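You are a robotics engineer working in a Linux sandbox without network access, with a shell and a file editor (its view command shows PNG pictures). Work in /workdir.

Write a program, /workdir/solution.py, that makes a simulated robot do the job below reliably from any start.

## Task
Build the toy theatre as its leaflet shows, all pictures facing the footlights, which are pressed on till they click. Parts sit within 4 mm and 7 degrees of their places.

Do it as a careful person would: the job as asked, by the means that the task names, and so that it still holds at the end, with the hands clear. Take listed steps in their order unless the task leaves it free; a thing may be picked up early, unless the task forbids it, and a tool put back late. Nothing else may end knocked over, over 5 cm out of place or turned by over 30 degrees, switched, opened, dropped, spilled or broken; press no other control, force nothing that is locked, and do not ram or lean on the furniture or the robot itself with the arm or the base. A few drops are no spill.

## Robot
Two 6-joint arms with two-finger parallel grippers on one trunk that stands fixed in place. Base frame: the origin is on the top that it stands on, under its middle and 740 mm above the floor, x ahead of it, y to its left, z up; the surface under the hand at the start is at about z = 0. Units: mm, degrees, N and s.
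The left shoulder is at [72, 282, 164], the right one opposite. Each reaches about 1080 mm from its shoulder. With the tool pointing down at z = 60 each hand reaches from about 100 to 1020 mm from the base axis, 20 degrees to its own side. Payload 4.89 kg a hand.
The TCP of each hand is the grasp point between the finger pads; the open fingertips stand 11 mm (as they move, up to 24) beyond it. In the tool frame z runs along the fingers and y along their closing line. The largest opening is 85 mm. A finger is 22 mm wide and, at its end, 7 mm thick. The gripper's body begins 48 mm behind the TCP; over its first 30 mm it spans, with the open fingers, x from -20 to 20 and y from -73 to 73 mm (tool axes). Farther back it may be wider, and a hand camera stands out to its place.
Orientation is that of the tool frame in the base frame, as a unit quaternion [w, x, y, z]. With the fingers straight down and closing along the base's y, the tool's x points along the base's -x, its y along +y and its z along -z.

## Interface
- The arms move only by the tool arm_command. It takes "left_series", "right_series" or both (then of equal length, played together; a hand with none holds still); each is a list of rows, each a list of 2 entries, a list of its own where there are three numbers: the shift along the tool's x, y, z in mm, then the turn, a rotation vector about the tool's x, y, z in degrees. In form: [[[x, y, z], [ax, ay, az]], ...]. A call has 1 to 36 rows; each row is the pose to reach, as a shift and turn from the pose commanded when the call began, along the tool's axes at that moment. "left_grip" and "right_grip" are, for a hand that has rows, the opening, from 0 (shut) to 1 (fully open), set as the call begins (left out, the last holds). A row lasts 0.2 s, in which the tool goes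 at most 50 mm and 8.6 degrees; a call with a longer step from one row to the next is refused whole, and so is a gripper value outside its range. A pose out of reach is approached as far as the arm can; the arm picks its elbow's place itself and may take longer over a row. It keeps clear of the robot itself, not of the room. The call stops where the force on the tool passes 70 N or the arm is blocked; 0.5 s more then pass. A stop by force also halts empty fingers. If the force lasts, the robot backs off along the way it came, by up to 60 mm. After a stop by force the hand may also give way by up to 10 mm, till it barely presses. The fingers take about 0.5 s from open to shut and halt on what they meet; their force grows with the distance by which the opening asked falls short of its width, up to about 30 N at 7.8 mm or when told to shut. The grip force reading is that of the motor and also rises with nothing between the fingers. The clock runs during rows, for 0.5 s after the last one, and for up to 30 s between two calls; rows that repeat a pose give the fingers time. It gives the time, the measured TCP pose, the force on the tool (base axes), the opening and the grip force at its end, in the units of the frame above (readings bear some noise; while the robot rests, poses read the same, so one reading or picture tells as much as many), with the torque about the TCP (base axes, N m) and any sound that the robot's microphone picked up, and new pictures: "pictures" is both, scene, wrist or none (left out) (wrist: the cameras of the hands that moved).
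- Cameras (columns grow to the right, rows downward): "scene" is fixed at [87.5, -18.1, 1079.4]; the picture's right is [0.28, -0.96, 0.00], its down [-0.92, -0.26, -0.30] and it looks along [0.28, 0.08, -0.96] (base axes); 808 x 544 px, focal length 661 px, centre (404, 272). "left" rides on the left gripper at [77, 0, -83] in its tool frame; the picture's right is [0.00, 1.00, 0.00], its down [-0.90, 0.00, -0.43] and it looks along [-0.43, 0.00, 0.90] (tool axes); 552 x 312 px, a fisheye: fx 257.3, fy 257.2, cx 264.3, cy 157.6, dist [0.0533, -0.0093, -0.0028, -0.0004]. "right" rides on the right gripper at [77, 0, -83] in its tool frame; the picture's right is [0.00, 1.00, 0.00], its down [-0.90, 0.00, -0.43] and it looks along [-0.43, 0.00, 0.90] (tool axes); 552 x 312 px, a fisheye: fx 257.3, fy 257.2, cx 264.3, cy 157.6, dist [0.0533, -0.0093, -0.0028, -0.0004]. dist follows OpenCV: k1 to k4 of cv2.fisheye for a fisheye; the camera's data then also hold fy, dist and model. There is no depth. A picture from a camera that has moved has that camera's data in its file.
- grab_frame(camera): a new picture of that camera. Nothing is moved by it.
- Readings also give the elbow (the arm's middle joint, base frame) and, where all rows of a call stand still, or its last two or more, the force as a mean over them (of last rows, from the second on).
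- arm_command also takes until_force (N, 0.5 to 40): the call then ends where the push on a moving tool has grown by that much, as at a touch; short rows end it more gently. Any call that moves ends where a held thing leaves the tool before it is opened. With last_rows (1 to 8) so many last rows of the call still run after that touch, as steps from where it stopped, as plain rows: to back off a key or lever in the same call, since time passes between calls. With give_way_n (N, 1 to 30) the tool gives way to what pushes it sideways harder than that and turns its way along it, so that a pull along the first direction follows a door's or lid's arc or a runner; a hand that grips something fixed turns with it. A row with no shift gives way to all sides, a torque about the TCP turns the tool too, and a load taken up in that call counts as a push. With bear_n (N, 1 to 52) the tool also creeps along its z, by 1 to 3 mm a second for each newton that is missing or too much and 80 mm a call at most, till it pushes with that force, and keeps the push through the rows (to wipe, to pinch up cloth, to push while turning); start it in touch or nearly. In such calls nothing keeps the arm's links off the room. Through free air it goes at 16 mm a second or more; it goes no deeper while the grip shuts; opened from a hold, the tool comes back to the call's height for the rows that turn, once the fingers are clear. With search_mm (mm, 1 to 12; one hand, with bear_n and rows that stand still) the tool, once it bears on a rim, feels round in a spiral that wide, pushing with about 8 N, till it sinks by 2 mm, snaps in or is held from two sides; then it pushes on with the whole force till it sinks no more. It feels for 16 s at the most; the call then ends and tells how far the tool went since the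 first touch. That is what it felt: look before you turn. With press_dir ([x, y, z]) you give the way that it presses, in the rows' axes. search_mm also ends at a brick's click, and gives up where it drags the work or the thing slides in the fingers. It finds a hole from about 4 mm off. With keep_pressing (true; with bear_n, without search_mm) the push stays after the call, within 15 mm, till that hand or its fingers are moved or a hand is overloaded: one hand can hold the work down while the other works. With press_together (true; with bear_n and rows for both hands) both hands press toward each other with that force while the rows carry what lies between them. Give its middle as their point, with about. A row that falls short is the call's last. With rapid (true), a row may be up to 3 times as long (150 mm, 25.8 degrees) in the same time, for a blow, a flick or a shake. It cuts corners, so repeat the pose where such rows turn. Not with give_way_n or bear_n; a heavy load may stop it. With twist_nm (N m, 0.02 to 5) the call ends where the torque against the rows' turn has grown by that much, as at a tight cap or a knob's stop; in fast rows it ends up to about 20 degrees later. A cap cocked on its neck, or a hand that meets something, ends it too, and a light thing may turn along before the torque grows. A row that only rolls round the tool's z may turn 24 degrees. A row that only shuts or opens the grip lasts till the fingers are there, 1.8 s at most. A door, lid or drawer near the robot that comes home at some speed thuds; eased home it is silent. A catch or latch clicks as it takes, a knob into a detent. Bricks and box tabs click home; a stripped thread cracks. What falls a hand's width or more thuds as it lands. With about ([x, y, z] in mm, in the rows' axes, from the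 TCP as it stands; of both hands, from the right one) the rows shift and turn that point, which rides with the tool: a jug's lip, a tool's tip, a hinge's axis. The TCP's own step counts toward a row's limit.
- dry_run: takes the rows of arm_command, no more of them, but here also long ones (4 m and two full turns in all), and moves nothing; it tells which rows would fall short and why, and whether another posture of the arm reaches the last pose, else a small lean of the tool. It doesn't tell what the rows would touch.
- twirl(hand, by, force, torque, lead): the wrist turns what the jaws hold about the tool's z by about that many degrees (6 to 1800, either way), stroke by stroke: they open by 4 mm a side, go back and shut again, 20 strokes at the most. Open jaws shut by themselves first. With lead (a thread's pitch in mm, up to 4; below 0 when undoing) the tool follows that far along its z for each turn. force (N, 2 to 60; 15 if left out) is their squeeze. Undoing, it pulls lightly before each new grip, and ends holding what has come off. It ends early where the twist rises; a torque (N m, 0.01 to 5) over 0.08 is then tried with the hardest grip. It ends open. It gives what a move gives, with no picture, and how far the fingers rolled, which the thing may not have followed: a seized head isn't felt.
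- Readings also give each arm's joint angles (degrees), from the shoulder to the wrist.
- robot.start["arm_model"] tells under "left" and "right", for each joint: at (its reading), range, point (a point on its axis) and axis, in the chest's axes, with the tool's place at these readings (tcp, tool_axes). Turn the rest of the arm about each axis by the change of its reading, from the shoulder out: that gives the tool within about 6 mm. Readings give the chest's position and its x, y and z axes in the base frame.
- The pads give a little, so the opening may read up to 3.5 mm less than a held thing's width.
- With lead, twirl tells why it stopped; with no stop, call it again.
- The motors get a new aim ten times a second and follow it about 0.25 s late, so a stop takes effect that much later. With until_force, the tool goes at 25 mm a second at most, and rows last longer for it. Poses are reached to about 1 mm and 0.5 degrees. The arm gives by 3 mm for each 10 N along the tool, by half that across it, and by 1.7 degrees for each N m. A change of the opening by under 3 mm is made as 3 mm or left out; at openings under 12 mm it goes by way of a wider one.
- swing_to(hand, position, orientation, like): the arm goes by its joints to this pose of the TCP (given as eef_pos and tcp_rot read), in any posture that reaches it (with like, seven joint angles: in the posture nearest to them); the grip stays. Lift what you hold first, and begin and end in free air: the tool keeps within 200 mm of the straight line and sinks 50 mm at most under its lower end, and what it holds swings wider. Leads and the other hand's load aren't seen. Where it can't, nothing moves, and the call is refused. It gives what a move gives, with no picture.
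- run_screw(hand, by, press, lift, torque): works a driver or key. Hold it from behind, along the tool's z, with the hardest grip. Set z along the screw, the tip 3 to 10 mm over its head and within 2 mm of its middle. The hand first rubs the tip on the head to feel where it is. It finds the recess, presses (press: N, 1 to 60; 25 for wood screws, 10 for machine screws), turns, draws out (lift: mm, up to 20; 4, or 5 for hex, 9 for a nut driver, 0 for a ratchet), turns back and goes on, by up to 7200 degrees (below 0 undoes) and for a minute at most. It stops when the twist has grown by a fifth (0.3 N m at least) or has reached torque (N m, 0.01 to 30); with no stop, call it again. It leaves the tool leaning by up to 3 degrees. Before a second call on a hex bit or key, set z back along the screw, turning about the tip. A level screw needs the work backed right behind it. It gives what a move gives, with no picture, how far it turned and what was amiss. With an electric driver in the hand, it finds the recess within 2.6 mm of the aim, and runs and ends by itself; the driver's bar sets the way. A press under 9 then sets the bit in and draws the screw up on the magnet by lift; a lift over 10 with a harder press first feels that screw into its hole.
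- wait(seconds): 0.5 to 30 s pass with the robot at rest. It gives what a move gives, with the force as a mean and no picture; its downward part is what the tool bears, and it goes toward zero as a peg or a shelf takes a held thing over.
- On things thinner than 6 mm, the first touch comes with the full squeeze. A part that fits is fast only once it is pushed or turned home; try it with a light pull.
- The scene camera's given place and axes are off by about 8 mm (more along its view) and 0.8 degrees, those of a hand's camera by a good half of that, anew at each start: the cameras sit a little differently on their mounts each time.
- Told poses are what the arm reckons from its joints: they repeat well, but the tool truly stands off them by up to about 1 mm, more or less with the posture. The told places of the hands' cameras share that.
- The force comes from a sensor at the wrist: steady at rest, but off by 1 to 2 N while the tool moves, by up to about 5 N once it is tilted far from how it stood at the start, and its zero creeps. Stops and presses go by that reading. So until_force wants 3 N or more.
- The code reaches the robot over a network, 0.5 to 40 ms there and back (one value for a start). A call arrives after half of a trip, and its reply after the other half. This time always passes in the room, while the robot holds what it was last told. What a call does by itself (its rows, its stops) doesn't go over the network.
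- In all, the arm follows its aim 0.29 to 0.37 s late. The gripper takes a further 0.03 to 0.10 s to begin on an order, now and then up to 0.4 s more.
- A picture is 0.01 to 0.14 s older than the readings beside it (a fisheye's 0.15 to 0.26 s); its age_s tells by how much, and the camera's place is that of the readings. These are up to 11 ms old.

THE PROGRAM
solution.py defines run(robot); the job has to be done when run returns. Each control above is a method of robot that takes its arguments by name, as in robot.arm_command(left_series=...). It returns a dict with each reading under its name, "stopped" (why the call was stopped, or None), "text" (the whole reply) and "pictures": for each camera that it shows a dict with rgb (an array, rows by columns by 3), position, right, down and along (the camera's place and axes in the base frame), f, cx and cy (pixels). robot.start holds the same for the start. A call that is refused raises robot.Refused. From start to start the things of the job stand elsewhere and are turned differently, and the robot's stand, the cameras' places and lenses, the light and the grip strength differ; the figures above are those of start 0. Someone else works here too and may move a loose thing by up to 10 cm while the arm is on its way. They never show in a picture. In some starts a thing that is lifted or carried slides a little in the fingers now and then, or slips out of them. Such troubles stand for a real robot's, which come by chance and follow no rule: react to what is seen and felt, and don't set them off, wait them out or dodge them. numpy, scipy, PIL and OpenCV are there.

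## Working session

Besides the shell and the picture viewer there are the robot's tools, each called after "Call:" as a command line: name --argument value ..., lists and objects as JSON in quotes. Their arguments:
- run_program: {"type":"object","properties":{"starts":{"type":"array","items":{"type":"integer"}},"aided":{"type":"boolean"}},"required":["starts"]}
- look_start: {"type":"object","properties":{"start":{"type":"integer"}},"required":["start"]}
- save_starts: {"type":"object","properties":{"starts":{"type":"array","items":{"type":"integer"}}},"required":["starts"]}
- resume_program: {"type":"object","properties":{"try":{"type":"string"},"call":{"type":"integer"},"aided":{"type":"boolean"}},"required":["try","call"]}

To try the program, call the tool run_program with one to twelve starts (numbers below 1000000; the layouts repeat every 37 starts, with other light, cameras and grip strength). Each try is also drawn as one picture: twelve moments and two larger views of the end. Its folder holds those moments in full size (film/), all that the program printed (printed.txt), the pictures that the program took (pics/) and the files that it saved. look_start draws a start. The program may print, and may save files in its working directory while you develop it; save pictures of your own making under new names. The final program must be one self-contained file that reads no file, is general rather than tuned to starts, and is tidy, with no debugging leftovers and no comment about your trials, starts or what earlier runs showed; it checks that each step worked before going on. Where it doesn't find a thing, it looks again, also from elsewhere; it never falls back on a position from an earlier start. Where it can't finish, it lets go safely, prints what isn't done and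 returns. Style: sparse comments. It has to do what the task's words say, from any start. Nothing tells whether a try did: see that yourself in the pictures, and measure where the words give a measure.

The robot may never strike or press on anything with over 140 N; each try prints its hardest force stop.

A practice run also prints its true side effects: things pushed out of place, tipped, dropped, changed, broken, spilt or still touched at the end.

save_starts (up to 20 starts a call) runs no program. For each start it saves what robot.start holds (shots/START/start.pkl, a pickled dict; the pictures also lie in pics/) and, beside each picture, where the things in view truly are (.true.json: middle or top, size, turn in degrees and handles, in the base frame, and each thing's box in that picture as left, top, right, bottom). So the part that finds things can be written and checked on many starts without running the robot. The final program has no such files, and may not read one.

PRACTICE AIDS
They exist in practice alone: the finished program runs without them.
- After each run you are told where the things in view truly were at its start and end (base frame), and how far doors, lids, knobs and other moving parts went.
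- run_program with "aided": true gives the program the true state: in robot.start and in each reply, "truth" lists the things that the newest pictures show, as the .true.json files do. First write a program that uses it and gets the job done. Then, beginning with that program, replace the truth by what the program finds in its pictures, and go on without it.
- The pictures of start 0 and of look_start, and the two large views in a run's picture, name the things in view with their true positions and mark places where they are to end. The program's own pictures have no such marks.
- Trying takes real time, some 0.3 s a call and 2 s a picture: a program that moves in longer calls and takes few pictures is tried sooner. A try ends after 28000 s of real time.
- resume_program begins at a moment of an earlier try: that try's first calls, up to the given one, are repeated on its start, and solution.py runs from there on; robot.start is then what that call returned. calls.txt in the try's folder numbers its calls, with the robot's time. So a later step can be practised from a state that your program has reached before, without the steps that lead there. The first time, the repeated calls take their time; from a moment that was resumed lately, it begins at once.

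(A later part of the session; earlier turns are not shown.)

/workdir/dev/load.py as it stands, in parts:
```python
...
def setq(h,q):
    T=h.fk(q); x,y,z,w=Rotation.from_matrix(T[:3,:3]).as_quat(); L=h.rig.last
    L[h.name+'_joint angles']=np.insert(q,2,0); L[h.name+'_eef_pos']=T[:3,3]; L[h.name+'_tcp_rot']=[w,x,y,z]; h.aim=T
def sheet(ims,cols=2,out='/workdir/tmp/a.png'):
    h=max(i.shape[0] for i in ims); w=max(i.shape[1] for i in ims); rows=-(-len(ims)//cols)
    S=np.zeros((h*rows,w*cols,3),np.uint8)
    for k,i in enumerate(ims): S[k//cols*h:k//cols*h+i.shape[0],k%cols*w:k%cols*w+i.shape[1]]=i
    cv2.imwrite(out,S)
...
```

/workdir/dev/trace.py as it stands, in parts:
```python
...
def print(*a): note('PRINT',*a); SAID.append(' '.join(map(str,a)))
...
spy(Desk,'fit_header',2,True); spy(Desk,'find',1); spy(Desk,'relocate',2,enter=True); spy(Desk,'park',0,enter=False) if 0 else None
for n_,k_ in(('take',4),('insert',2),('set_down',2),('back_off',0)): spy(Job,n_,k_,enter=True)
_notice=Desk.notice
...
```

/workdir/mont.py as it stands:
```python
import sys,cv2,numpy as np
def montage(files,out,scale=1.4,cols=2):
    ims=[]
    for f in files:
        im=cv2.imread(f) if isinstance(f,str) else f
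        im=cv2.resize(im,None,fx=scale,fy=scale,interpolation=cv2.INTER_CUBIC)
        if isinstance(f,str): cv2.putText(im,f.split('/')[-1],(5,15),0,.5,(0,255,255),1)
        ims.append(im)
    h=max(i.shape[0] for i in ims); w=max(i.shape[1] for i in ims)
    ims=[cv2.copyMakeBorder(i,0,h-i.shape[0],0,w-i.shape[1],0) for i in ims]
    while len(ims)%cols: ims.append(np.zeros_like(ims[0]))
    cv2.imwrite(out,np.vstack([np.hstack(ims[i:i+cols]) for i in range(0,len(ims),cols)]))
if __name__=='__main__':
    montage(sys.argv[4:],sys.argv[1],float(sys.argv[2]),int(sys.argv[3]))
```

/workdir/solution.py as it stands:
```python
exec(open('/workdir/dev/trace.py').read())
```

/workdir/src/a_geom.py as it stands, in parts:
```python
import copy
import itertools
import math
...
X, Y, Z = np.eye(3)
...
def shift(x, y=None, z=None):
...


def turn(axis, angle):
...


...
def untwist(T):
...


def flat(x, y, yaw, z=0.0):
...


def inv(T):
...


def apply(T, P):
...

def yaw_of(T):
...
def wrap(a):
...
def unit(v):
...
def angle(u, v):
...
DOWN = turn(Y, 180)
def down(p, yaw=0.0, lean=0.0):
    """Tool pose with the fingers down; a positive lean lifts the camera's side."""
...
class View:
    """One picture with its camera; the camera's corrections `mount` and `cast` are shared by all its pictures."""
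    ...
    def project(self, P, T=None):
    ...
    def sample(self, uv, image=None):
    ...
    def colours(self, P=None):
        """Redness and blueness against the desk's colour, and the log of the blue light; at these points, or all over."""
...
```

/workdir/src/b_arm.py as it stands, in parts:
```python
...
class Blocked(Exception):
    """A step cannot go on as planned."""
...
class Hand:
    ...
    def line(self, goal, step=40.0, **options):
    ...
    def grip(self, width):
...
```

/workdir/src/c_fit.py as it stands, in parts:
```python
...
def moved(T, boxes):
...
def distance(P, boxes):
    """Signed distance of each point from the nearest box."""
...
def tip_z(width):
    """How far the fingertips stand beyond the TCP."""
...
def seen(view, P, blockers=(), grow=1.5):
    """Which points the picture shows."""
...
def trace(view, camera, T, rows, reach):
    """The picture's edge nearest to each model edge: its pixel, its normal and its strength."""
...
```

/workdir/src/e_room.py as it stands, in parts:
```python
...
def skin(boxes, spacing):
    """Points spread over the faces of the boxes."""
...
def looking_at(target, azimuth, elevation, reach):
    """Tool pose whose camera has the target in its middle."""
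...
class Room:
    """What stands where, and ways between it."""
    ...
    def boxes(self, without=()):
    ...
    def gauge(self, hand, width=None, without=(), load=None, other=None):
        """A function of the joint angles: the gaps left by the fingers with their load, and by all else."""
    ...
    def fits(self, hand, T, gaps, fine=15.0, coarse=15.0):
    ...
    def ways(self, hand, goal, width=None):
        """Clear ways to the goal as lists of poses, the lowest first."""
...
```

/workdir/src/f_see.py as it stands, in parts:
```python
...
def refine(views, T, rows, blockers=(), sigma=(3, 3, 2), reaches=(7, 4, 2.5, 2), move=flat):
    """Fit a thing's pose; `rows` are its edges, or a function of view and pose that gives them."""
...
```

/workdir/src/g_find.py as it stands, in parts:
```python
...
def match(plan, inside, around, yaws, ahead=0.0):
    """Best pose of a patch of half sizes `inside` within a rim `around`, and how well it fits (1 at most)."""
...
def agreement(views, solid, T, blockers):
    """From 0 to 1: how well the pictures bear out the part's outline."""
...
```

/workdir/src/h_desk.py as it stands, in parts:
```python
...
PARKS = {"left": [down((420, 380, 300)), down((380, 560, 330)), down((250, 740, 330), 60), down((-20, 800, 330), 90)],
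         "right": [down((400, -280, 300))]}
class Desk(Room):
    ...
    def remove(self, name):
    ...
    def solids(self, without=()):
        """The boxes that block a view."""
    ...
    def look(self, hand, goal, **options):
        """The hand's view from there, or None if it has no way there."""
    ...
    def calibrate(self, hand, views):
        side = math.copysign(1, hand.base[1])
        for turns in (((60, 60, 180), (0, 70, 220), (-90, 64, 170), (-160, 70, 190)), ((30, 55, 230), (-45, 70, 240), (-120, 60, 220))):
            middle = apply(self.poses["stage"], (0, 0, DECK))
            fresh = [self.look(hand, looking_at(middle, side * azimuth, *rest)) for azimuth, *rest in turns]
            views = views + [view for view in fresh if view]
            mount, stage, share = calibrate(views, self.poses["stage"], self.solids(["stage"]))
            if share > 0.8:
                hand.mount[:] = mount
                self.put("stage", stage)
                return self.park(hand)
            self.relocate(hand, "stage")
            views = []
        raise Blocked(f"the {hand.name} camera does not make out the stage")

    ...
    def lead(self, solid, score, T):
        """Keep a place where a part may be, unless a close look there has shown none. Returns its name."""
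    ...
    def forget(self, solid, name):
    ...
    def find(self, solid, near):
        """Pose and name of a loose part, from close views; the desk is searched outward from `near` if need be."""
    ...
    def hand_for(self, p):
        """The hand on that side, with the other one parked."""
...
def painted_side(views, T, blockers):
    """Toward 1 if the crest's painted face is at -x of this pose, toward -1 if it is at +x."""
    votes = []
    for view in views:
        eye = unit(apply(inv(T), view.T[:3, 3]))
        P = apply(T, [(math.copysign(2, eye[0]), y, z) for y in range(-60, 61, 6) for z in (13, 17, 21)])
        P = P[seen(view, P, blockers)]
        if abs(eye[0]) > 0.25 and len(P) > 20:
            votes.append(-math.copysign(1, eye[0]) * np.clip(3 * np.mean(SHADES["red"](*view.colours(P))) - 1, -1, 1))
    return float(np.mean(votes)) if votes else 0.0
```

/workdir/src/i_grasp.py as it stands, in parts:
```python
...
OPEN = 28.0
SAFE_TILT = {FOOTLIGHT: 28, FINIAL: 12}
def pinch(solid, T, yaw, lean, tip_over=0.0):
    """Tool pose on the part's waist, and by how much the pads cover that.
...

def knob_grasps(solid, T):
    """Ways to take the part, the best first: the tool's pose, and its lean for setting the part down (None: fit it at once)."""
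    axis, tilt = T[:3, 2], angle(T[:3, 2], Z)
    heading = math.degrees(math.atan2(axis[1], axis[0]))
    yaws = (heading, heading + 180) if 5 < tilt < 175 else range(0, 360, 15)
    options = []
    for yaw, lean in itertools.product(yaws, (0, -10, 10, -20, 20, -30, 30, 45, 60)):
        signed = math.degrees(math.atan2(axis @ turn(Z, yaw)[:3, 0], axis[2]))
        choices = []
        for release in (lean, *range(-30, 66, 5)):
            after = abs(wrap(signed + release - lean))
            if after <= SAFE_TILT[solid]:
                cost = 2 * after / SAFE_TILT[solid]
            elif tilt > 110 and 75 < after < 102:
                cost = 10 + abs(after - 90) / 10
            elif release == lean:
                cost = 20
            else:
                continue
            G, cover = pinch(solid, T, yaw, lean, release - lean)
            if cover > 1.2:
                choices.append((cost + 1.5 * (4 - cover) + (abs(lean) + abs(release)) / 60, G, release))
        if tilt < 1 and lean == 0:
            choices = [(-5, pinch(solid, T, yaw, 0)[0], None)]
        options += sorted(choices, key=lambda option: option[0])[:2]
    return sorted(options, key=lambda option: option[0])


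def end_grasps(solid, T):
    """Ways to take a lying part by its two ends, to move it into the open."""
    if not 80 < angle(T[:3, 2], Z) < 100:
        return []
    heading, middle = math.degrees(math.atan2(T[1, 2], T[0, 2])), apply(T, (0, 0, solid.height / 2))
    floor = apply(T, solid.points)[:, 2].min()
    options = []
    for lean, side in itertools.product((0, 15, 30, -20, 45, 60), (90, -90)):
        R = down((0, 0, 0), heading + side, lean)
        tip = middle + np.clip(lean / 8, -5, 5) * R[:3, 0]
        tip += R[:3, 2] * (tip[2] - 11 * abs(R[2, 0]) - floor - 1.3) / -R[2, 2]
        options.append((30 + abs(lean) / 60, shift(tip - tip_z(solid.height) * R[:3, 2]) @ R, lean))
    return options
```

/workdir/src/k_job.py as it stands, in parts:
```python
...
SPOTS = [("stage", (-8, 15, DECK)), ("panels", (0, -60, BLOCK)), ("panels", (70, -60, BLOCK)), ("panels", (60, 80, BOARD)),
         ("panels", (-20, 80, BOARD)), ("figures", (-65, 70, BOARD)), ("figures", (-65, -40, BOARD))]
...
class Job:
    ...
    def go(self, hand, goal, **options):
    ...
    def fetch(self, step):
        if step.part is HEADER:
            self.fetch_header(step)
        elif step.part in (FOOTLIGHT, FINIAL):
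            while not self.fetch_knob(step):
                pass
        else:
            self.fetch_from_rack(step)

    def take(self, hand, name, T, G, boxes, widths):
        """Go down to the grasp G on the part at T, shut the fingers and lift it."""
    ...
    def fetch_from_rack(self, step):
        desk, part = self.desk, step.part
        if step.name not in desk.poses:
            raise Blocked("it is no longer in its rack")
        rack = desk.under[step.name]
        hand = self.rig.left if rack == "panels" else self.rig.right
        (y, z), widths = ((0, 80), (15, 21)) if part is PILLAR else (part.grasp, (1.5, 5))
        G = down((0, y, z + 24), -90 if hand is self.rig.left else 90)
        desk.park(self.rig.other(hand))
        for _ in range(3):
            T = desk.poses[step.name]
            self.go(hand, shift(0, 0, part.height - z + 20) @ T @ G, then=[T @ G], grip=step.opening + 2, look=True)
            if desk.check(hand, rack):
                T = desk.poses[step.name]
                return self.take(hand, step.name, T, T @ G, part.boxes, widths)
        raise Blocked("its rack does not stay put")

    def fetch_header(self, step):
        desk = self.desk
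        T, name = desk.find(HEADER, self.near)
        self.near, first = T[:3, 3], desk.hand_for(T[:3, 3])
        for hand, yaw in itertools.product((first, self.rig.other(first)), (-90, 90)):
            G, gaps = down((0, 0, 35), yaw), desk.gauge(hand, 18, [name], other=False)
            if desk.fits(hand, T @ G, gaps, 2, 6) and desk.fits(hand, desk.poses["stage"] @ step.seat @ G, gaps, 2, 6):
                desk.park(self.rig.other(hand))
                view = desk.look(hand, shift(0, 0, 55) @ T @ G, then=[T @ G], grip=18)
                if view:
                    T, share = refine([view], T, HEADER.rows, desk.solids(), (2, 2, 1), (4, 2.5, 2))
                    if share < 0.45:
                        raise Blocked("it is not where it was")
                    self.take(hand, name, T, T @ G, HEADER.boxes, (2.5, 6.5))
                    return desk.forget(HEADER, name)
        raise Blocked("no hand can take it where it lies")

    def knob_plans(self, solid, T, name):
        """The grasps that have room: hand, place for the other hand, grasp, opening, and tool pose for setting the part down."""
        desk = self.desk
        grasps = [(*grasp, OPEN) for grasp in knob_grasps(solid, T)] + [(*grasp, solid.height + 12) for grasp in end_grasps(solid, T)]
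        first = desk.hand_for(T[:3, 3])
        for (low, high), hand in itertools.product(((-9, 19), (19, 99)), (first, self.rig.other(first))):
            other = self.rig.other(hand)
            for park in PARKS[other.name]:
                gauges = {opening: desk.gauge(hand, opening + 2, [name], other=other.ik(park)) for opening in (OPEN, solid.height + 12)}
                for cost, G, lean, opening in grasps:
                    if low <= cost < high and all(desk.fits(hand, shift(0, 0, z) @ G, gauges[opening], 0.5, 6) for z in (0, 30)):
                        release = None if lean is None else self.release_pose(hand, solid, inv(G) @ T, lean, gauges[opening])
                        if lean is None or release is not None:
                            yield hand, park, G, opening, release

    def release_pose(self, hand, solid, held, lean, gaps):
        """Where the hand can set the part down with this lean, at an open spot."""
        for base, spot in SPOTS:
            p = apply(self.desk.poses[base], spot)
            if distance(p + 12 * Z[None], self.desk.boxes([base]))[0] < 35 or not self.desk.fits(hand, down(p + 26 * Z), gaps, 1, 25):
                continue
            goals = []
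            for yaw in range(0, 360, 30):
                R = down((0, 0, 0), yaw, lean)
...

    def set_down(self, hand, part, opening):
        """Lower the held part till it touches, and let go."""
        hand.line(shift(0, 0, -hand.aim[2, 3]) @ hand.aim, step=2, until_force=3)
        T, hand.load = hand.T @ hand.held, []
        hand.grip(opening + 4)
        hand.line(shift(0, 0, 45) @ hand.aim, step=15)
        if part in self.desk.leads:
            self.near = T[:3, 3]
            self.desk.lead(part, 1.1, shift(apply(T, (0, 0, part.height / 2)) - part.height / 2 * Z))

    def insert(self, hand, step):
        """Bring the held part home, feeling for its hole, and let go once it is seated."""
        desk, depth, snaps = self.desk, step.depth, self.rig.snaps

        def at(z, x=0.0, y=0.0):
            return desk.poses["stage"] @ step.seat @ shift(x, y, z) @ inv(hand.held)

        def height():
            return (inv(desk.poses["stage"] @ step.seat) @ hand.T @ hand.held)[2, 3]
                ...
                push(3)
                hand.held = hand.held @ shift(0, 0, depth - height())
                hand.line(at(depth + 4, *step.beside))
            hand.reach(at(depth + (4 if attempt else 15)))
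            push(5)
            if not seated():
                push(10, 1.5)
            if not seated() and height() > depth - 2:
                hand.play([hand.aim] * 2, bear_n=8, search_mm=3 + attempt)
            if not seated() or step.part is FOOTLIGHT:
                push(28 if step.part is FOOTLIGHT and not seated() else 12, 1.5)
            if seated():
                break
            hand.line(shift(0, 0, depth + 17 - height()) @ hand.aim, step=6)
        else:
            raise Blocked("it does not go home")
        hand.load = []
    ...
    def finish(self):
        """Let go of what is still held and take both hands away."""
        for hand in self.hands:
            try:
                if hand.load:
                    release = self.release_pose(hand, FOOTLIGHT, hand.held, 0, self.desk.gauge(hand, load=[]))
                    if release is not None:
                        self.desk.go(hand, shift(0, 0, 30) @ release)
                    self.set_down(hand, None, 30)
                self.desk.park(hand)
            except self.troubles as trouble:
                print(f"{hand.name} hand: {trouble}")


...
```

```bash
cd /workdir && echo ---1; grep -E "^(#|DRY|REF)" runs/013_start1/calls.log | cut -c1-230 | head -32; echo ---0;  grep -E "^(#|DRY|REF)" runs/013_start0/calls.log | cut -c1-230 | sed -n '14,50p'
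```

```text
---1
# match => [T(319.0,37.0,0.0|y3.0 t0) 0.83]
# match => [T(395.0,333.0,0.0|y0.0 t0) 0.87]
# match => [T(367.0,-275.0,0.0|y3.0 t0) 0.81]
# match => [T(583.0,17.0,0.0|y0.0 t0) 0.70]
# settle 7v T(319.0,37.0,0.0|y3.0 t0) => [T(317.3,37.6,0.0|y3.9 t0) 0.46]
# settle 7v T(395.0,333.0,0.0|y0.0 t0) => [T(397.1,334.6,0.0|y0.5 t0) 0.52]
# settle 7v T(367.0,-275.0,0.0|y3.0 t0) => [T(364.1,-276.4,0.0|y2.9 t0) 0.34]
# calibrate 6v => [[ 4.87  4.33 -3.45  0.5  -0.39  0.23] T(314.6,40.0,0.0|y3.0 t0) 0.99]
# calibrate 9v => [[ 5.3  -0.06 -3.47  0.09 -0.38  0.53] T(315.0,39.8,0.0|y3.2 t0) 0.99]
# settle 7v T(397.1,334.6,0.0|y0.5 t0) => [T(396.7,338.3,0.0|y0.1 t0) 0.98]
# settle 7v T(364.1,-276.4,0.0|y2.9 t0) => [T(364.6,-276.1,0.0|y2.8 t0) 0.83]
# match => [T(251.0,-135.0,0.0|y104.0 t0) 0.53]
# leads fo:(442,510)0.64,(124,160)0.41,(614,446)0.40,(88,500)0.30,(560,242)0.30,(572,264)0.23,(596,348)0.23 fi:(198,348)0.83,(264,462)0.76,(402,-362)0.17,(448,-120)0.14,(458,-364)0.13 he:(251,-135)0.63
# SNAP footlight 1 at call 21
# fit_knob 2v footlight [442.  510.    8.5] => [T(437.2,502.8,8.0|y69.3 t89) 0.89 0.26]
# find footlight => [T(437.2,502.8,8.1|y61.8 t90) loose footlight 14]
# PRINT footlight 1: no hand can take it where it lies
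# > back_off
# fit_knob 2v footlight [437.18 502.81   8.5 ] => [T(436.6,503.3,8.7|y-130.1 t93) 0.87 0.32]
# find footlight => [T(436.6,503.3,8.2|y54.6 t90) loose footlight 15]
# PRINT footlight 1: no hand can take it where it lies
# > back_off
# fit_knob 2v footlight [436.6  503.25   8.5 ] => [T(436.5,503.3,8.8|y-130.0 t94) 0.89 0.36]
# find footlight => [T(436.5,503.3,8.2|y54.3 t90) loose footlight 16]
# PRINT footlight 1: no hand can take it where it lies
# > back_off
# fit_knob 2v footlight [436.45 503.29   8.5 ] => [T(437.4,502.9,8.2|y70.3 t90) 0.87 0.23]
# find footlight => [T(437.4,502.9,8.2|y62.5 t90) loose footlight 17]
# PRINT footlight 1: no hand can take it where it lies
# > back_off
# fit_knob 2v footlight [437.44 502.88   8.5 ] => [T(436.4,503.3,8.7|y-130.5 t93) 0.84 0.28]
# find footlight => [T(436.4,503.3,8.2|y53.4 t90) loose footlight 18]
---0
# SNAP footlight 1 at call 21
# fit_knob 2v footlight [314.  252.    8.5] => [T(314.6,253.9,16.7|y-180.0 t176) 0.91 0.40]
# find footlight => [T(314.4,254.3,16.8|y-71.3 t180) loose footlight 12]
# refine 1v T(314.4,254.3,16.8|y-71.3 t180) => [T(314.5,254.2,16.8|y-71.3 t180) 0.98]
# agreement 1v footlight => 0.84
# > take left loose footlight 12 T(314.5,254.2,16.8|y-71.3 t180) T(314.5,266.2,28.0|y90.0 t160)
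# > set_down left footlight
#    err [80.0, -29.6, 8.2, -113.1, 10.9, 94.7]
# fit_knob 2v footlight [328.93 148.42  28.5 ] => [T(338.6,144.0,27.7|y154.0 t88) 0.94 0.30]
# find footlight => [T(338.6,144.0,27.9|y151.7 t90) loose footlight 14]
# refine 1v T(338.6,144.0,27.9|y151.7 t90) => [T(338.5,144.0,27.9|y151.7 t90) 1.00]
# agreement 1v footlight => 0.93
# > take left loose footlight 14 T(338.5,144.0,27.9|y151.7 t90) T(328.4,149.4,46.4|y151.7 t180)
# NOWAY left T(325.7,-117.5,46.6|y90.0 t115)
# > set_down left footlight
#    err [82.3, -30.2, 7.9, -111.6, 27.8, 111.6]
# PRINT footlight 1: the left hand finds no clear way
# > back_off
# fit_knob 2v footlight [331.1  147.57  28.5 ] => [T(338.5,143.9,27.7|y153.9 t89) 0.83 0.27]
# find footlight => [T(338.5,143.9,27.9|y152.1 t90) loose footlight 16]
# refine 1v T(338.5,143.9,27.9|y152.1 t90) => [T(338.7,143.7,27.9|y152.1 t90) 1.00]
# agreement 1v footlight => 0.94
# > take left loose footlight 16 T(338.7,143.7,27.9|y152.1 t90) T(328.5,149.1,46.3|y152.1 t180)
# NOWAY left T(325.7,-117.5,46.6|y90.0 t115)
# > set_down left footlight
#    err [82.9, -30.6, 7.6, -111.8, 27.8, 111.6]
# PRINT footlight 1: the left hand finds no clear way
# > back_off
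# fit_knob 2v footlight [331.69 147.22  28.5 ] => [T(339.2,143.5,27.6|y154.6 t89) 0.90 0.30]
# find footlight => [T(339.2,143.5,27.8|y153.4 t90) loose footlight 18]
# refine 1v T(339.2,143.5,27.8|y153.4 t90) => [T(339.6,143.3,27.8|y153.4 t90) 1.00]
# agreement 1v footlight => 0.93
# > take left loose footlight 18 T(339.6,143.3,27.8|y153.4 t90) T(329.3,148.5,46.3|y153.4 t180)
# NOWAY left T(325.7,-117.5,46.6|y90.0 t115)
# > set_down left footlight
#    err [83.4, -30.9, 7.7, -112.7, 26.7, 112.7]
# PRINT footlight 1: the left hand finds no clear way
```

```bash
cd /workdir && echo ---7; grep -E "^(#|DRY|REF)" runs/013_start7/calls.log | grep -v -E "leads|match" | cut -c1-150 | sed -n '9,75p'
```

```text
---7
# > relocate left stage
# settle 1v T(279.0,21.0,0.0|y0.8 t0) => [T(277.5,22.4,0.0|y0.4 t0) 1.00]
# calibrate 3v => [[ 2.04  0.08 -2.06  0.14 -0.18  0.24] T(276.7,23.5,0.0|y0.2 t0) 0.98]
# settle 7v T(398.4,337.2,0.0|y0.2 t0) => [T(396.4,338.1,0.0|y-0.2 t0) 0.82]
# settle 7v T(376.0,-259.3,0.0|y-0.3 t0) => [T(374.1,-257.9,0.0|y-0.3 t0) 0.77]
# SNAP footlight 1 at call 31
# fit_knob 2v footlight [384.  166.    8.5] => [T(384.2,174.8,7.5|y-85.8 t87) 0.94 0.31]
# find footlight => [T(384.2,174.8,8.0|y-82.9 t90) loose footlight 12]
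# refine 1v T(384.2,174.8,8.0|y-82.9 t90) => [T(384.2,175.0,8.0|y-82.9 t90) 1.00]
# agreement 1v footlight => 0.92
# > take left loose footlight 12 T(384.2,175.0,8.0|y-82.9 t90) T(385.6,163.5,26.4|y-82.9 t180)
# > set_down left footlight
#    err [75.3, -26.9, 3.2, -32.4, 8.7, 147.0]
# fit_knob 2v footlight [268.86  38.35  28.5 ] => [T(276.2,34.9,20.3|y-0.0 t1) 0.91 0.40]
# find footlight => [T(276.1,34.8,20.3|y-151.5 t0) loose footlight 14]
# refine 1v T(276.1,34.8,20.3|y-151.5 t0) => [T(276.1,35.0,20.3|y-151.5 t0) 1.00]
# agreement 1v footlight => 0.90
# > take left loose footlight 14 T(276.1,35.0,20.3|y-151.5 t0) T(276.1,35.0,46.0|y-180.0 t180)
# > insert left footlight 1
# refine 1v T(276.7,23.5,0.0|y0.2 t0) => [T(277.1,22.7,0.0|y0.3 t0) 0.99]
#    err [-0.5, -1.1, 5.2, -0.0, -0.2, 0.1]
#    err [-0.2, -0.6, 0.1, -0.0, -0.0, 0.1]
#    err [0.3, -0.5, -0.1, -0.1, -0.1, 0.1]
# PRINT footlight 1: in place
# SNAP footlight 2 at call 60
# fit_knob 2v footlight [ 74.  118.    8.5] => [T(77.4,119.6,0.5|y0.0 t1) 0.85 0.31]
# find footlight => [T(77.4,119.5,0.5|y-41.3 t0) loose footlight 15]
# refine 1v T(77.4,119.5,0.5|y-41.3 t0) => [T(77.0,119.7,0.5|y-41.3 t0) 1.00]
# agreement 1v footlight => 0.93
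# > take left loose footlight 15 T(77.0,119.7,0.5|y-41.3 t0) T(77.0,119.7,26.3|y180.0 t180)
# > insert left footlight 2
# refine 1v T(277.1,22.7,0.0|y0.3 t0) => [T(278.5,23.7,0.0|y-0.3 t0) 0.99]
#    err [-0.6, -0.6, 5.2, 0.2, -0.2, -0.1]
#    err [-0.6, -0.5, 0.8, -0.0, 0.0, -0.1]
#    err [-0.6, -0.6, 0.8, -0.0, 0.0, -0.1]
# PRINT footlight 2: in place
# SNAP waves at call 75
# refine 1v T(396.4,338.1,0.0|y-0.2 t0) => [T(398.1,339.3,0.0|y-0.3 t0) 1.00]
# > take left waves T(292.7,279.9,9.0|y-0.3 t0) T(292.7,279.9,49.5|y89.7 t180)
# > insert left waves
# refine 1v T(278.5,23.7,0.0|y-0.3 t0) => [T(279.2,24.2,0.0|y-0.3 t0) 0.99]
#    err [0.6, -0.4, 13.1, 0.0, -0.0, -0.1]
#    err [0.6, -0.4, 13.1, 0.0, -0.0, -0.1]
#    err [-1.3, 0.4, 0.2, 0.2, -0.2, 0.4]
# PRINT waves: in place
# SNAP whale at call 88
# refine 1v T(374.1,-257.9,0.0|y-0.3 t0) => [T(377.4,-258.3,0.0|y0.7 t0) 0.95]
# > take right whale T(401.5,-178.0,9.0|y0.7 t0) T(401.5,-178.0,51.0|y-89.3 t180)
# > insert right whale
# refine 1v T(279.2,24.2,0.0|y-0.3 t0) => [T(278.3,25.5,0.0|y0.3 t0) 0.99]
#    err [-0.5, 0.1, 0.4, 0.1, -0.2, -0.2]
# PRINT whale: in place
# SNAP boat at call 101
# refine 1v T(377.4,-258.3,0.0|y0.7 t0) => [T(376.3,-257.4,0.0|y0.1 t0) 0.89]
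# > take right boat T(401.3,-277.3,9.0|y0.1 t0) T(401.3,-277.3,58.0|y-89.9 t180)
# > insert right boat
# refine 1v T(278.3,25.5,0.0|y0.3 t0) => [T(278.4,25.6,0.0|y0.2 t0) 1.00]
#    err [-0.2, 0.3, -0.1, 0.0, 0.1, -0.1]
# PRINT boat: in place
# SNAP houses at call 113
# refine 1v T(398.1,339.3,0.0|y-0.3 t0) => [T(399.4,339.2,0.0|y-0.4 t0) 1.00]
# > take left houses T(364.1,279.5,9.0|y-0.4 t0) T(364.1,279.5,55.0|y89.6 t180)
# > insert left houses
# refine 1v T(278.4,25.6,0.0|y0.2 t0) => [T(279.4,24.5,0.0|y-0.3 t0) 1.00]
#    err [-0.7, -0.1, 11.5, 0.1, 0.1, 0.3]
#    err [-1.0, -0.4, 10.9, 0.1, 0.1, 0.3]
#    err [-0.5, -0.5, 10.5, 0.0, 0.0, 0.1]
```

```bash
cd /workdir && cat > dev/sum.py <<'EOF'
import sys,re,glob,json
verbose='-v' in sys.argv
for d in sorted(glob.glob(f'/workdir/runs/{sys.argv[1]}_start*'),key=lambda s:int(s.split('start')[-1])):
    if len(sys.argv)>2 and sys.argv[2].isdigit() and d.split('start')[-1] not in sys.argv[2:]: continue
    out=[];cur=None;t=0;n=0;last=''
    for l in open(d+'/calls.log'):
        m=re.match(r'(\d+) t([\d.]+)',l)
        if m:
            n,t=int(m[1]),float(m[2])
            if 'search_mm' in l: cur.append('S')
            h=re.search(r'heard: ([^;\n]*)',l)
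            if h and 'snap' not in h[1]: (cur if cur else out).append('<'+h[1].strip()+'>')
            if 'left the tool' in l: cur.append(f'LOST@{n}')
        elif l.startswith('# SNAP'):
            cur=[l[7:].split(' at ')[0].replace('footlight ','fo').replace('finial ','fi').replace('pillar ','p')[:5]+f'@{n}:']; out.append(cur); ins=False
        elif l.startswith('# > insert'): ins=True
        elif l.startswith('# > set_down'): cur.append('R'); ins=False
        elif l.startswith('#    err') and ins: cur.append('%g'%round(json.loads(l[8:])[2]))
        elif l.startswith('# > relocate'): (cur if cur else out).append('RELOC-'+l.split()[-1])
        elif l.startswith('# fit_knob') and float(l.split()[-2])<.55: cur.append('x')
        elif l.startswith('# fit_header') and float(l.split()[-1][:-1])<.6: cur.append('x')
        elif l.startswith('DRY'): (cur if cur else out).append('D')
        elif l.startswith('REFUSED'): (cur if cur else out).append('REFUSED')
        elif l.startswith('# PRINT') and 'in place' not in l:
            s=l[8:].strip().split('Not done')[0]; s=s.split(': ',1)[-1][:40]
            (cur if cur else out).append('!' if s==last else '['+s+']'); last=s
        elif 'Traceback' in l: out.append('CRASH')
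    txt=[]
    for c in out:
        if isinstance(c,str): txt.append(c); continue
        plain=all(re.fullmatch(r'-?\d+|S',x) for x in c[1:]) and len(c)<=5
        if verbose or not plain: txt.append(re.sub(r'(D ){2,}',lambda m:f'D*{len(m[0])//2} ',' '.join(c)+' ').strip())
    print(d.split('start')[-1],f'{t:.0f}s/{n}:',' | '.join(txt).replace(' !','!'))
EOF
python dev/sum.py 013 -v; grep -E "^(#|DRY|REF)" runs/013_start21/calls.log | awk '/SNAP header/{f=1} f' | grep -v -E "leads|match" | cut -c1-150 | head -12;  grep -E "^(#|DRY|REF)" runs/013_start21/calls.log | awk '/SNAP header/{f=1} f' | grep -v -E "leads|match" | cut -c1-150 | tail -38; grep -E "^(#|DRY|REF)" runs/013_start7/calls.log | awk '/SNAP header/{f=1} f' | cut -c1-150 | head -6
```

```text
0 306s/130: fo1@21: R R [the left hand finds no clear way] R! R! R! R! R! R! R! [the left hand finds no clear way. ]
1 154s/45: fo1@21: [no hand can take it where it lies]!!!!!!! [no hand can take it where it lies. ]
7 684s/271: RELOC-stage | RELOC-stage | fo1@31: R 5 0 0 | fo2@60: 5 1 1 | waves@75: 13 13 S 0 | whale@88: 0 | boat@101: 0 | house@113: 12 11 10 13 13 13 S 0 | light@136: 3 3 3 16 0 | hills@158: 11 0 | clock@172: 0 | fir t@185: 0 | sky@196: 0 | p1@208: 0 | p2@221: 0 | heade@232: [no hand can take it where it lies]!!!!!!! [no hand can take it where it lies. ]
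21 2025s/587: fo1@21: 2 0 0 | fo2@38: x 5 1 0 | waves@55: 0 | whale@66: 0 | boat@79: 0 | house@90: 10 0 | light@103: 0 | hills@115: 10 0 | clock@130: 0 | fir t@143: 11 10 0 | sky@156: 0 | p1@169: 0 | p2@182: 0 | heade@193: x x x x x x x x x x x x x x x x x x x x x x x [no loose header is found] x x x x x x! x x x! x!! -1 | fi1@544: D*6 R -1 | fi2@572: -1 [The theatre is built.]
# SNAP header at call 193
# fit_header 2v T(347.0,-203.0,0.0|y12.0 t0) => [T(348.4,-205.6,8.8|y11.4 t0) 0.98]
# painted_side 2v => -0.13
# fit_header 3v T(347.0,-203.0,0.0|y12.0 t0) => [T(348.4,-205.5,8.7|y11.5 t0) 0.97]
# painted_side 3v => 0.14
# fit_header 4v T(347.0,-203.0,0.0|y12.0 t0) => [T(348.5,-205.5,8.7|y11.4 t0) 0.98]
# painted_side 4v => 0.16
# fit_header 2v T(435.0,97.0,0.0|y176.0 t0) => [T(433.8,91.8,18.9|y-180.0 t1) 0.36]
# painted_side 2v => -1.00
# fit_header 3v T(435.0,97.0,0.0|y176.0 t0) => [T(433.8,99.5,18.5|y179.7 t1) 0.43]
# painted_side 3v => -1.00
# fit_header 4v T(435.0,97.0,0.0|y176.0 t0) => [T(434.3,96.5,19.6|y-179.8 t1) 0.35]
# SNAP finial 1 at call 544
# fit_knob 2v finial [150.  304.   15.5] => [T(149.7,303.4,0.5|y-0.0 t1) 0.94 0.62]
# find finial => [T(149.7,303.1,0.5|y-93.1 t0) loose finial 50]
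DRY left hand would fall short: row 14 (row 14: the arm would meet the robot's body; short by 11.0 mm and 0.0 degrees; no clear posture reaches the la
DRY left hand would fall short: row 14 (row 14: the arm would meet the robot's body; short by 11.0 mm and 0.0 degrees; no clear posture reaches the la
DRY left hand would fall short: row 16 (row 16: the arm would meet the robot's body; short by 11.0 mm and 0.0 degrees; no clear posture reaches the la
# NOWAY left T(150.3,300.9,58.5|y-75.0 t160)
DRY left hand would fall short: row 14 (row 14: the arm would meet the robot's body; short by 11.0 mm and 0.0 degrees; no clear posture reaches the la
DRY left hand would fall short: row 14 (row 14: the arm would meet the robot's body; short by 11.0 mm and 0.0 degrees; no clear posture reaches the la
DRY left hand would fall short: row 16 (row 16: the arm would meet the robot's body; short by 11.0 mm and 0.0 degrees; no clear posture reaches the la
# NOWAY left T(150.3,300.9,58.5|y-75.0 t160)
# NOWAY left T(151.9,302.5,58.5|y-15.0 t160)
# NOWAY left T(151.9,302.5,58.5|y-15.0 t160)
# refine 1v T(149.7,303.1,0.5|y-93.1 t0) => [T(150.1,303.2,0.5|y-93.1 t0) 1.00]
# agreement 1v finial => 0.90
# > take left loose finial 50 T(150.1,303.2,0.5|y-93.1 t0) T(151.2,301.2,28.5|y-60.0 t160)
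# > set_down left finial
#    err [139.1, 146.3, -110.5, -0.1, -0.2, -153.3]
# fit_knob 2v finial [396.4 377.6  38.5] => [T(396.2,377.8,22.2|y0.0 t1) 0.92 0.77]
# find finial => [T(396.4,377.7,22.2|y-30.7 t0) loose finial 52]
# refine 1v T(396.4,377.7,22.2|y-30.7 t0) => [T(396.0,377.3,22.2|y-30.7 t0) 0.90]
# agreement 1v finial => 0.83
# > take left loose finial 52 T(396.0,377.3,22.2|y-30.7 t0) T(396.0,377.3,48.0|y180.0 t180)
# > insert left finial 1
# refine 1v T(336.1,133.1,0.0|y0.2 t0) => [T(336.3,132.2,0.0|y0.2 t0) 0.97]
#    err [0.3, -0.0, -0.7, 0.2, -0.2, -0.1]
# PRINT finial 1: in place
# SNAP finial 2 at call 572
# fit_knob 2v finial [406.  588.   24.5] => [T(406.5,593.0,8.9|y-0.0 t1) 0.88 0.69]
# find finial => [T(406.7,593.2,8.9|y42.5 t0) loose finial 53]
# refine 1v T(406.7,593.2,8.9|y42.5 t0) => [T(406.8,593.2,8.9|y42.5 t0) 0.98]
# agreement 1v finial => 0.87
# > take left loose finial 53 T(406.8,593.2,8.9|y42.5 t0) T(406.8,593.2,34.7|y-180.0 t180)
# > insert left finial 2
# refine 1v T(336.3,132.2,0.0|y0.2 t0) => [T(336.3,132.6,0.0|y0.3 t0) 1.00]
#    err [0.1, -0.3, -0.9, 0.2, -0.1, 0.2]
# PRINT finial 2: in place
# PRINT The theatre is built.
# SNAP header at call 232
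# fit_header 2v T(271.0,-367.0,0.0|y160.0 t0) => [T(271.8,-366.0,8.9|y160.4 t1) 0.95]
# painted_side 2v => -1.00
# find header => [T(271.8,-366.0,8.9|y-19.6 t1) loose header 16]
# PRINT header: no hand can take it where it lies
# > back_off
```

```bash
cd /workdir && cat >> dev/load.py <<'EOF'
def stored(run):
    out={}
    for n,hand,d,poses,T,w,held in pickle.load(open(f'/workdir/runs/{run}/views.pkl','rb')):
        v=View.__new__(View); v.__dict__.update(d); v.rgb=v.rgb.astype(np.float32); v.hand,v.poses,v.tool,v.width,v.held,v.n=hand,poses,T,w,held,n; out[n]=v
    return out
class FakeRobot(Fake):
    class Refused(Exception): pass
def offline(run,call):
    """a job restored from a snapshot, arms parked, for planning tests"""
    job=Job(FakeRobot(1)); S=pickle.loads(pickle.load(open(f'/workdir/runs/{run}/snaps.pkl','rb'))[call]); d=job.desk
    d.things,d.poses,d.shapes,d.under=S['things'],S['poses'],S['shapes'],S['under']; d.travel=150.; d.count=itertools.count(1000)
    d.leads={s:S['leads'][s.name] for s in d.leads}; job.todo=job.todo[-S['todo']:]
    for h in job.hands: setq(h,h.ik(PARKS[h.name][0]))
    return job
def face(v,T,ys,zs,k=3,x=0):
    u,w=np.meshgrid(np.arange(*ys,1/k),np.arange(*zs,1/k)); return np.clip(v.sample(v.project(apply(T,np.dstack([x+0*u,u,w]))))[...,::-1],0,255).astype(np.uint8)[::-1]
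EOF
cat > dev/g4.py <<'EOF'
exec(open('/workdir/dev/load.py').read())
ims=[]
for run,H,lo in (('013_start21',flat(348.4,-205.6,11.4,8.8),193),('013_start7',flat(271.8,-366,160.4,8.9),232)):
    V=[v for n,v in stored(run).items() if n>lo][:4 if lo<200 else 2]
    for v in V:
        eye=unit(apply(inv(H),v.T[:3,3])); s=math.copysign(2,eye[0]); ims.append(face(v,H,(-115,115),(-5,50),2.5,s))
        P=apply(H,[(s,y,z) for y in range(-60,61,6) for z in (13,17,21)]); print(eye.round(2),[np.median(c).round(2) for c in v.colours(P)],seen(v,P).sum())
sheet(ims,2)
job=offline('013_start7',232); d=job.desk; T=flat(271.8,-366,-19.6,8.9); name=d.leads[HEADER][0][2]; print(name)
for h in job.hands:
    for yaw in(-90,90):
        g=d.gauge(h,18,[name],other=False)
        print(h.name,yaw,[None if h.ik(G) is None else np.round(g(h.ik(G))) for G in (T@down((0,0,35),yaw),d.poses['stage']@job.todo[0].seat@down((0,0,35),yaw))])
EOF
rm -f tmp/a.png; python dev/g4.py
```

```text
[-0.35 -0.36  0.87] [np.float64(0.3), np.float64(-0.39), np.float32(4.08)] 48
[0.34 0.38 0.86] [np.float64(0.49), np.float64(-0.54), np.float32(3.62)] 45
[ 0.37 -0.34  0.87] [np.float64(0.53), np.float64(-0.55), np.float32(3.4)] 46
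[ 0.01 -0.49  0.87] [np.float64(0.26), np.float64(-0.22), np.float32(4.8)] 63
[-0.37 -0.34  0.87] [np.float64(0.33), np.float64(-0.43), np.float32(3.73)] 45
[-0.34  0.37  0.86] [np.float64(0.33), np.float64(-0.43), np.float32(3.75)] 46
loose header 11
left -90 [array([10., -4.]), array([66., 79.])]
left 90 [array([10., -4.]), array([66., 86.])]
right -90 [array([10.,  3.]), array([66., 81.])]
right 90 [array([10.,  3.]), array([66., 77.])]
```

View /workdir/tmp/a.png

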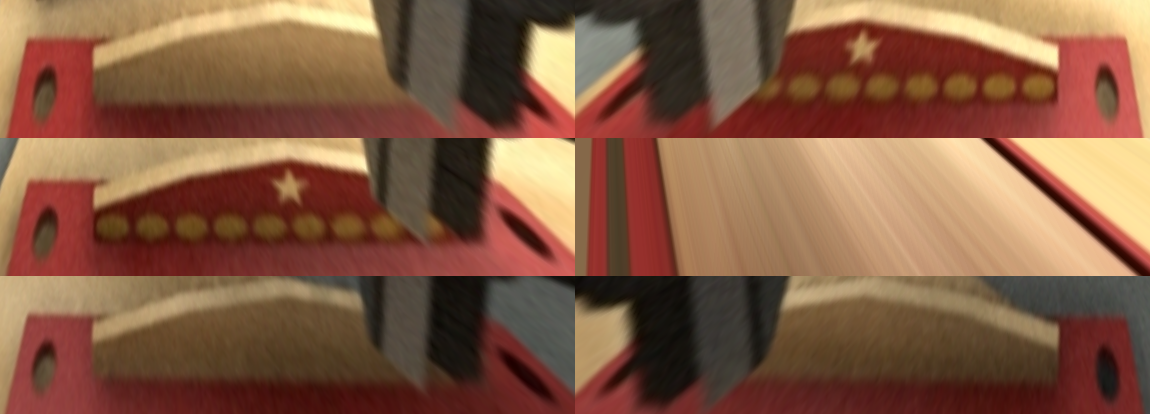

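```bash
cd /workdir && python - <<'EOF'
def sub(path, a, b, n=1):
    s=open(path).read(); assert a in s, (path,a); open(path,'w').write(s.replace(a,b,n))
h='src/h_desk.py'
sub(h,"for y in range(-60, 61, 6) for z in (13, 17, 21)])","for y in range(-42, 43, 4) for z in (23, 26, 29)])")
sub(h,"np.clip(3 * np.mean(SHADES[\"red\"](*view.colours(P))) - 1, -1, 1)","np.clip((np.median(view.colours(P)[0]) - 0.55) / 0.2, -1, 1)")
sub(h,"""        for turns in (((60, 60, 180), (0, 70, 220), (-90, 64, 170), (-160, 70, 190)), ((30, 55, 230), (-45, 70, 240), (-120, 60, 220))):
            middle = apply(self.poses["stage"], (0, 0, DECK))
            fresh = [self.look(hand, looking_at(middle, side * azimuth, *rest)) for azimuth, *rest in turns]
            views = views + [view for view in fresh if view]
""","""        for _ in range(3):
            middle = apply(self.poses["stage"], (0, 0, DECK))
            for azimuth, elevation, reach in ((90, 64, 180), (0, 70, 220), (-90, 64, 170), (-170, 70, 190)):
                goals = [looking_at(middle, side * azimuth * k, elevation + up, reach + 4 * up) for k in (1, 0.7) for up in (0, 10)]
                views = views + list(itertools.islice(filter(None, (self.look(hand, goal) for goal in goals)), 1))
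""")
s=open('src/i_grasp.py').read()
s=s[:s.index('def knob_grasps')]+'''def knob_grasps(solid, T):
    """Ways to take the part by its waist: cost, tool pose, opening, and the lean for setting it down (None: fit it at once)."""
    axis, tilt = T[:3, 2], angle(T[:3, 2], Z)
    heading = math.degrees(math.atan2(axis[1], axis[0]))
    yaws = (heading, heading + 180) if 5 < tilt < 175 else range(0, 360, 15)
    options = []
    for yaw, lean in itertools.product(yaws, (0, -10, 10, -20, 20, -30, 30, 45, 60)):
        if tilt < 1 and lean == 0:
            G = pinch(solid, T, yaw, 0)[0]
            options += [(abs(x) / 4 - 5, G @ shift(x, 0, 0), OPEN, None) for x in (0, -4, 4)]
            continue
        signed = math.degrees(math.atan2(axis @ turn(Z, yaw)[:3, 0], axis[2]))
        choices = []
        for release in {lean, *range(-30, 66, 5)}:
            after = abs(wrap(signed + release - lean))
            if after <= SAFE_TILT[solid]:
                cost = 2 * after / SAFE_TILT[solid]
            elif tilt > 110 and 75 < after < 102:
                cost = 10 + abs(after - 90) / 10
            else:
                continue
            G, cover = pinch(solid, T, yaw, lean, release - lean)
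            if cover > 1.2:
                choices.append((cost + 1.5 * (4 - cover) + (abs(lean) + abs(release)) / 60, G, OPEN, release))
        options += sorted(choices, key=lambda option: option[0])[:2]
    return sorted(options, key=lambda option: option[0])


def rough_grasps(solid, T):
    """Ways to take the part from any side, only to move it into the open."""
    P = apply(T, solid.points)
    middle, floor = apply(T, (0, 0, solid.height / 2)), P[:, 2].min()
    options = []
    for yaw, lean, x, room in itertools.product(range(0, 360, 15), (0, 15, -15, 30, 45, 60), (0, -4, 4, -7, 7), (11, 6)):
        R = down((0, 0, 0), yaw, lean)
        span, askew = np.ptp(P @ R[:3, 1]), abs(T[:3, 2] @ R[:3, 1])
        tip = middle + x * R[:3, 0]
        tip += R[:3, 2] * (tip[2] - 11 * abs(R[2, 0]) - floor - 1.3) / -R[2, 2]
        if (tip - middle) @ R[:3, 2] > 2.5 and not (solid is FINIAL and 0.55 < askew < 0.95):
            cost = abs(lean) / 30 + abs(x) / 3 + 4 * min(askew, 0.3 + math.sqrt(1.001 - askew ** 2)) + (11 - room) / 3
            options.append((cost, shift(tip - tip_z(span) * R[:3, 2]) @ R, round(span + room), lean))
    return sorted(options, key=lambda option: option[0])
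'''
open('src/i_grasp.py','w').write(s)
k='src/k_job.py'
s=open(k).read()
a=s.index('    def fetch_header'); b=s.index('    def set_down')
s=s[:a]+'''    def fetch_header(self, step):
        desk = self.desk
        T, name = desk.find(HEADER, self.near)
        self.near, first = T[:3, 3], desk.hand_for(T[:3, 3])
        for hand in (first, self.rig.other(first)):
            desk.park(self.rig.other(hand))
            gaps = desk.gauge(hand, 18, [name])
            for y, lean, yaw in itertools.product((0, 25, -25), (0, 12, -12, 24, -24), (-90, 90)):
                G = down((0, y, 11 + abs(lean) / 5), yaw, lean) @ shift(0, 0, -24)
                view = (all(desk.fits(hand, place @ G, gaps, 1, 4) for place in (T, desk.poses["stage"] @ step.seat))
                        and desk.look(hand, shift(0, 0, 55) @ T @ G, then=[T @ G], grip=18))
                if view:
                    T, share = refine([view], T, HEADER.rows, desk.solids(), (2, 2, 1), (4, 2.5, 2))
                    if share < 0.45:
                        raise Blocked("it is not where it was")
                    self.take(hand, name, T, T @ G, HEADER.boxes, (2.5, 6.5))
                    return desk.forget(HEADER, name)
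        raise Blocked("no hand can take it where it lies")

    def knob_plans(self, solid, T, name):
        """The grasps that have room: hand, place for the other hand, tool pose, opening and lean for setting the part down."""
        desk = self.desk
        first = desk.hand_for(T[:3, 3])
        for grasps in (knob_grasps, rough_grasps):
            options = grasps(solid, T)
            for hand in (first, self.rig.other(first)):
                other = self.rig.other(hand)
                for park in PARKS[other.name]:
                    gauge = functools.cache(lambda opening: desk.gauge(hand, opening + 2, [name], other=other.ik(park)))
                    plans = ((hand, park, G, opening, lean) for _, G, opening, lean in options
                             if all(desk.fits(hand, shift(0, 0, z) @ G, gauge(opening), 0.5, 6) for z in (0, 30))
                             and (lean is None or next(self.release_poses(hand, solid, inv(G) @ T, lean, [name]), None) is not None))
                    yield from itertools.islice(plans, 30)

    def release_poses(self, hand, part, held, lean, without=()):
        """Where the hand can set the part down with this lean, at open spots."""
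        desk = self.desk
        gaps = desk.gauge(hand, OPEN + 6, without, load=[])
        for base, spot in SPOTS:
            p = apply(desk.poses[base], spot)
            if distance(p + 12 * Z[None], desk.boxes([base, *without]))[0] < 35 or not desk.fits(hand, down(p + 26 * Z), gaps, 1, 20):
                continue
            goals = []
            for yaw in range(0, 360, 30):
                R = down((0, 0, 0), yaw, lean)
                P = skin(moved(R @ held, part.boxes), 500) if isinstance(part, Flat) else apply(R @ held, part.points)
                G = shift(p - np.r_[P.mean(0)[:2], P[:, 2].min()]) @ R
                if desk.fits(hand, G, gaps, 0.2, 10):
                    q = hand.ik(G)
                    goals.append((min(gaps(q)[1], 40) + 30 * math.sin(math.radians(q[4])) - abs(q[5]) / 20, G))
            yield from (G for _, G in sorted(goals, key=lambda goal: -goal[0])[:3])

    def fetch_knob(self, step):
        """Take a footlight or finial. True if it is then held upright, False if it has been set down in a better way."""
        desk, solid = self.desk, step.part
        T, name = desk.find(solid, self.near)
        self.near = T[:3, 3]
        for hand, park, G, opening, lean in self.knob_plans(solid, T, name):
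            desk.park(self.rig.other(hand), park)
            view = desk.look(hand, shift(0, 0, 30) @ G, then=[G], grip=opening)
            if view:
                break
        else:
            raise Blocked("no hand can take it where it lies")
        seen_at, _ = refine([view], T, solid.rows, desk.solids(), (1, 1), (3, 2), lambda x, y: inv(T) @ shift(x, y, 0) @ T)
        if agreement([view], solid, seen_at, desk.solids()) < 0.3:
            raise Blocked("it is not where it was")
        self.take(hand, name, seen_at, seen_at @ inv(T) @ G, solid.boxes, (12, opening - 3))
        desk.forget(solid, name)
        if lean is None:
            hand.held[:3, :3] = (DOWN @ turn(Z, 90 if hand is self.rig.left else -90))[:3, :3]
            return True
        self.set_aside(hand, solid, lean)
        return False

    def set_aside(self, hand, part, lean):
        """Take the held part to an open spot, lower it till it touches, and let go."""
        for G in self.release_poses(hand, part, hand.held, lean):
            if self.desk.go(hand, shift(0, 0, 16) @ G, then=[G]):
                break
        hand.line(shift(0, 0, -hand.aim[2, 3]) @ hand.aim, step=2, until_force=3)
        T, hand.load = hand.T @ hand.held, []
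        hand.grip(hand.width + 16)
        hand.line(shift(0, 0, 45) @ hand.aim, step=15)
        if part in self.desk.leads:
            self.near = T[:3, 3]
            self.desk.lead(part, 1.1, shift(apply(T, (0, 0, part.height / 2)) - part.height / 2 * Z))

'''+s[s.index('    def insert'):]
s=s.replace('''            while not self.fetch_knob(step):
                pass
''','''            if not any(self.fetch_knob(step) for _ in range(6)):
                raise Blocked("it will not stand upright")
''')
s=s.replace('''                    release = self.release_pose(hand, FOOTLIGHT, hand.held, 0, self.desk.gauge(hand, load=[]))
                    if release is not None:
                        self.desk.go(hand, shift(0, 0, 30) @ release)
                    self.set_down(hand, None, 30)
''','''                    self.set_aside(hand, self.todo[0].part, 0)
''')
s=s.replace("bear_n=8, search_mm=3 + attempt)","bear_n=8, search_mm=3 + attempt, press_dir=(-hand.aim[2, :3]).round(3).tolist())")
open(k,'w').write(s)
sub('src/a_geom.py',"import itertools","import functools\nimport itertools")
sub('dev/trace.py',"('set_down',2)","('set_aside',3)")
sub('dev/sum.py',"set_down","set_aside")
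EOF
cat > dev/g5.py <<'EOF'
exec(open('/workdir/dev/load.py').read())
import time
Room.allowed=lambda *a:True
job=offline('013_start0',21); d=job.desk; L=job.rig.left
for k,T_,n in list(d.leads[FOOTLIGHT]): d.forget(FOOTLIGHT,n)
T=shift(338.6,144,27.9)@turn(Z,151.7)@turn(Y,90); name=d.lead(FOOTLIGHT,1,T)
hand,park,G,op,lean=next(job.knob_plans(FOOTLIGHT,T,name)); print(hand.name,G[:3,3],lean)
d.remove(name); setq(L,L.ik(shift(0,0,36)@G)); L.held=inv(G)@T; L.load=moved(L.held,FOOTLIGHT.boxes)+moved(inv(G)@shift(0,0,-10)@T,FOOTLIGHT.boxes); job.rig.last['left_width']=16
for R in job.release_poses(L,FOOTLIGHT,L.held,lean):
    t=time.time(); w=next(d.ways(L,shift(0,0,16)@R),None); print(R[:3,3].round(),L.ik(R).round(),np.round(d.gauge(L)(L.ik(shift(0,0,16)@R))),None if w is None else len(w),round(time.time()-t,1))
job=offline('013_start1',21); d=job.desk
for k,T_,n in list(d.leads[FOOTLIGHT]): d.forget(FOOTLIGHT,n)
T=shift(437.2,502.8,8.1)@turn(Z,61.8)@turn(Y,90); name=d.lead(FOOTLIGHT,1,T); t=time.time()
for hand,park,G,op,lean in itertools.islice(job.knob_plans(FOOTLIGHT,T,name),4): print(hand.name,untwist(inv(T)@G)[:3].round(),round(yaw_of(G@turn(Z,90))-90),op,lean,round(time.time()-t,1))
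EOF
python dev/g5.py
```

```text
left [328.47451043 149.4520144   46.35779018] 65
[342. 141.  42.] [27. 38. 94. 67. 93. -1.] [12. 31.] 11 0.1
[344. 149.  42.] [ 15.  34. 102.  72.  77.   6.] [12. 23.] 11 0.1
[328. 133.  42.] [ 49.  34. 103.  79. 127. -20.] [12. 15.] 14 0.2
[ 326. -118.   31.] [ 61.  63.  48.  49. 116. -13.] [12.  0.] None 0.5
left [-18.  -0.   8.] -90 31 0 0.3
left [-18.  -0.   8.] 90 31 0 0.4
left [-20.  -2.   4.] -90 31 15 0.6
left [-20.  -2.   4.] 90 31 -15 0.7
```

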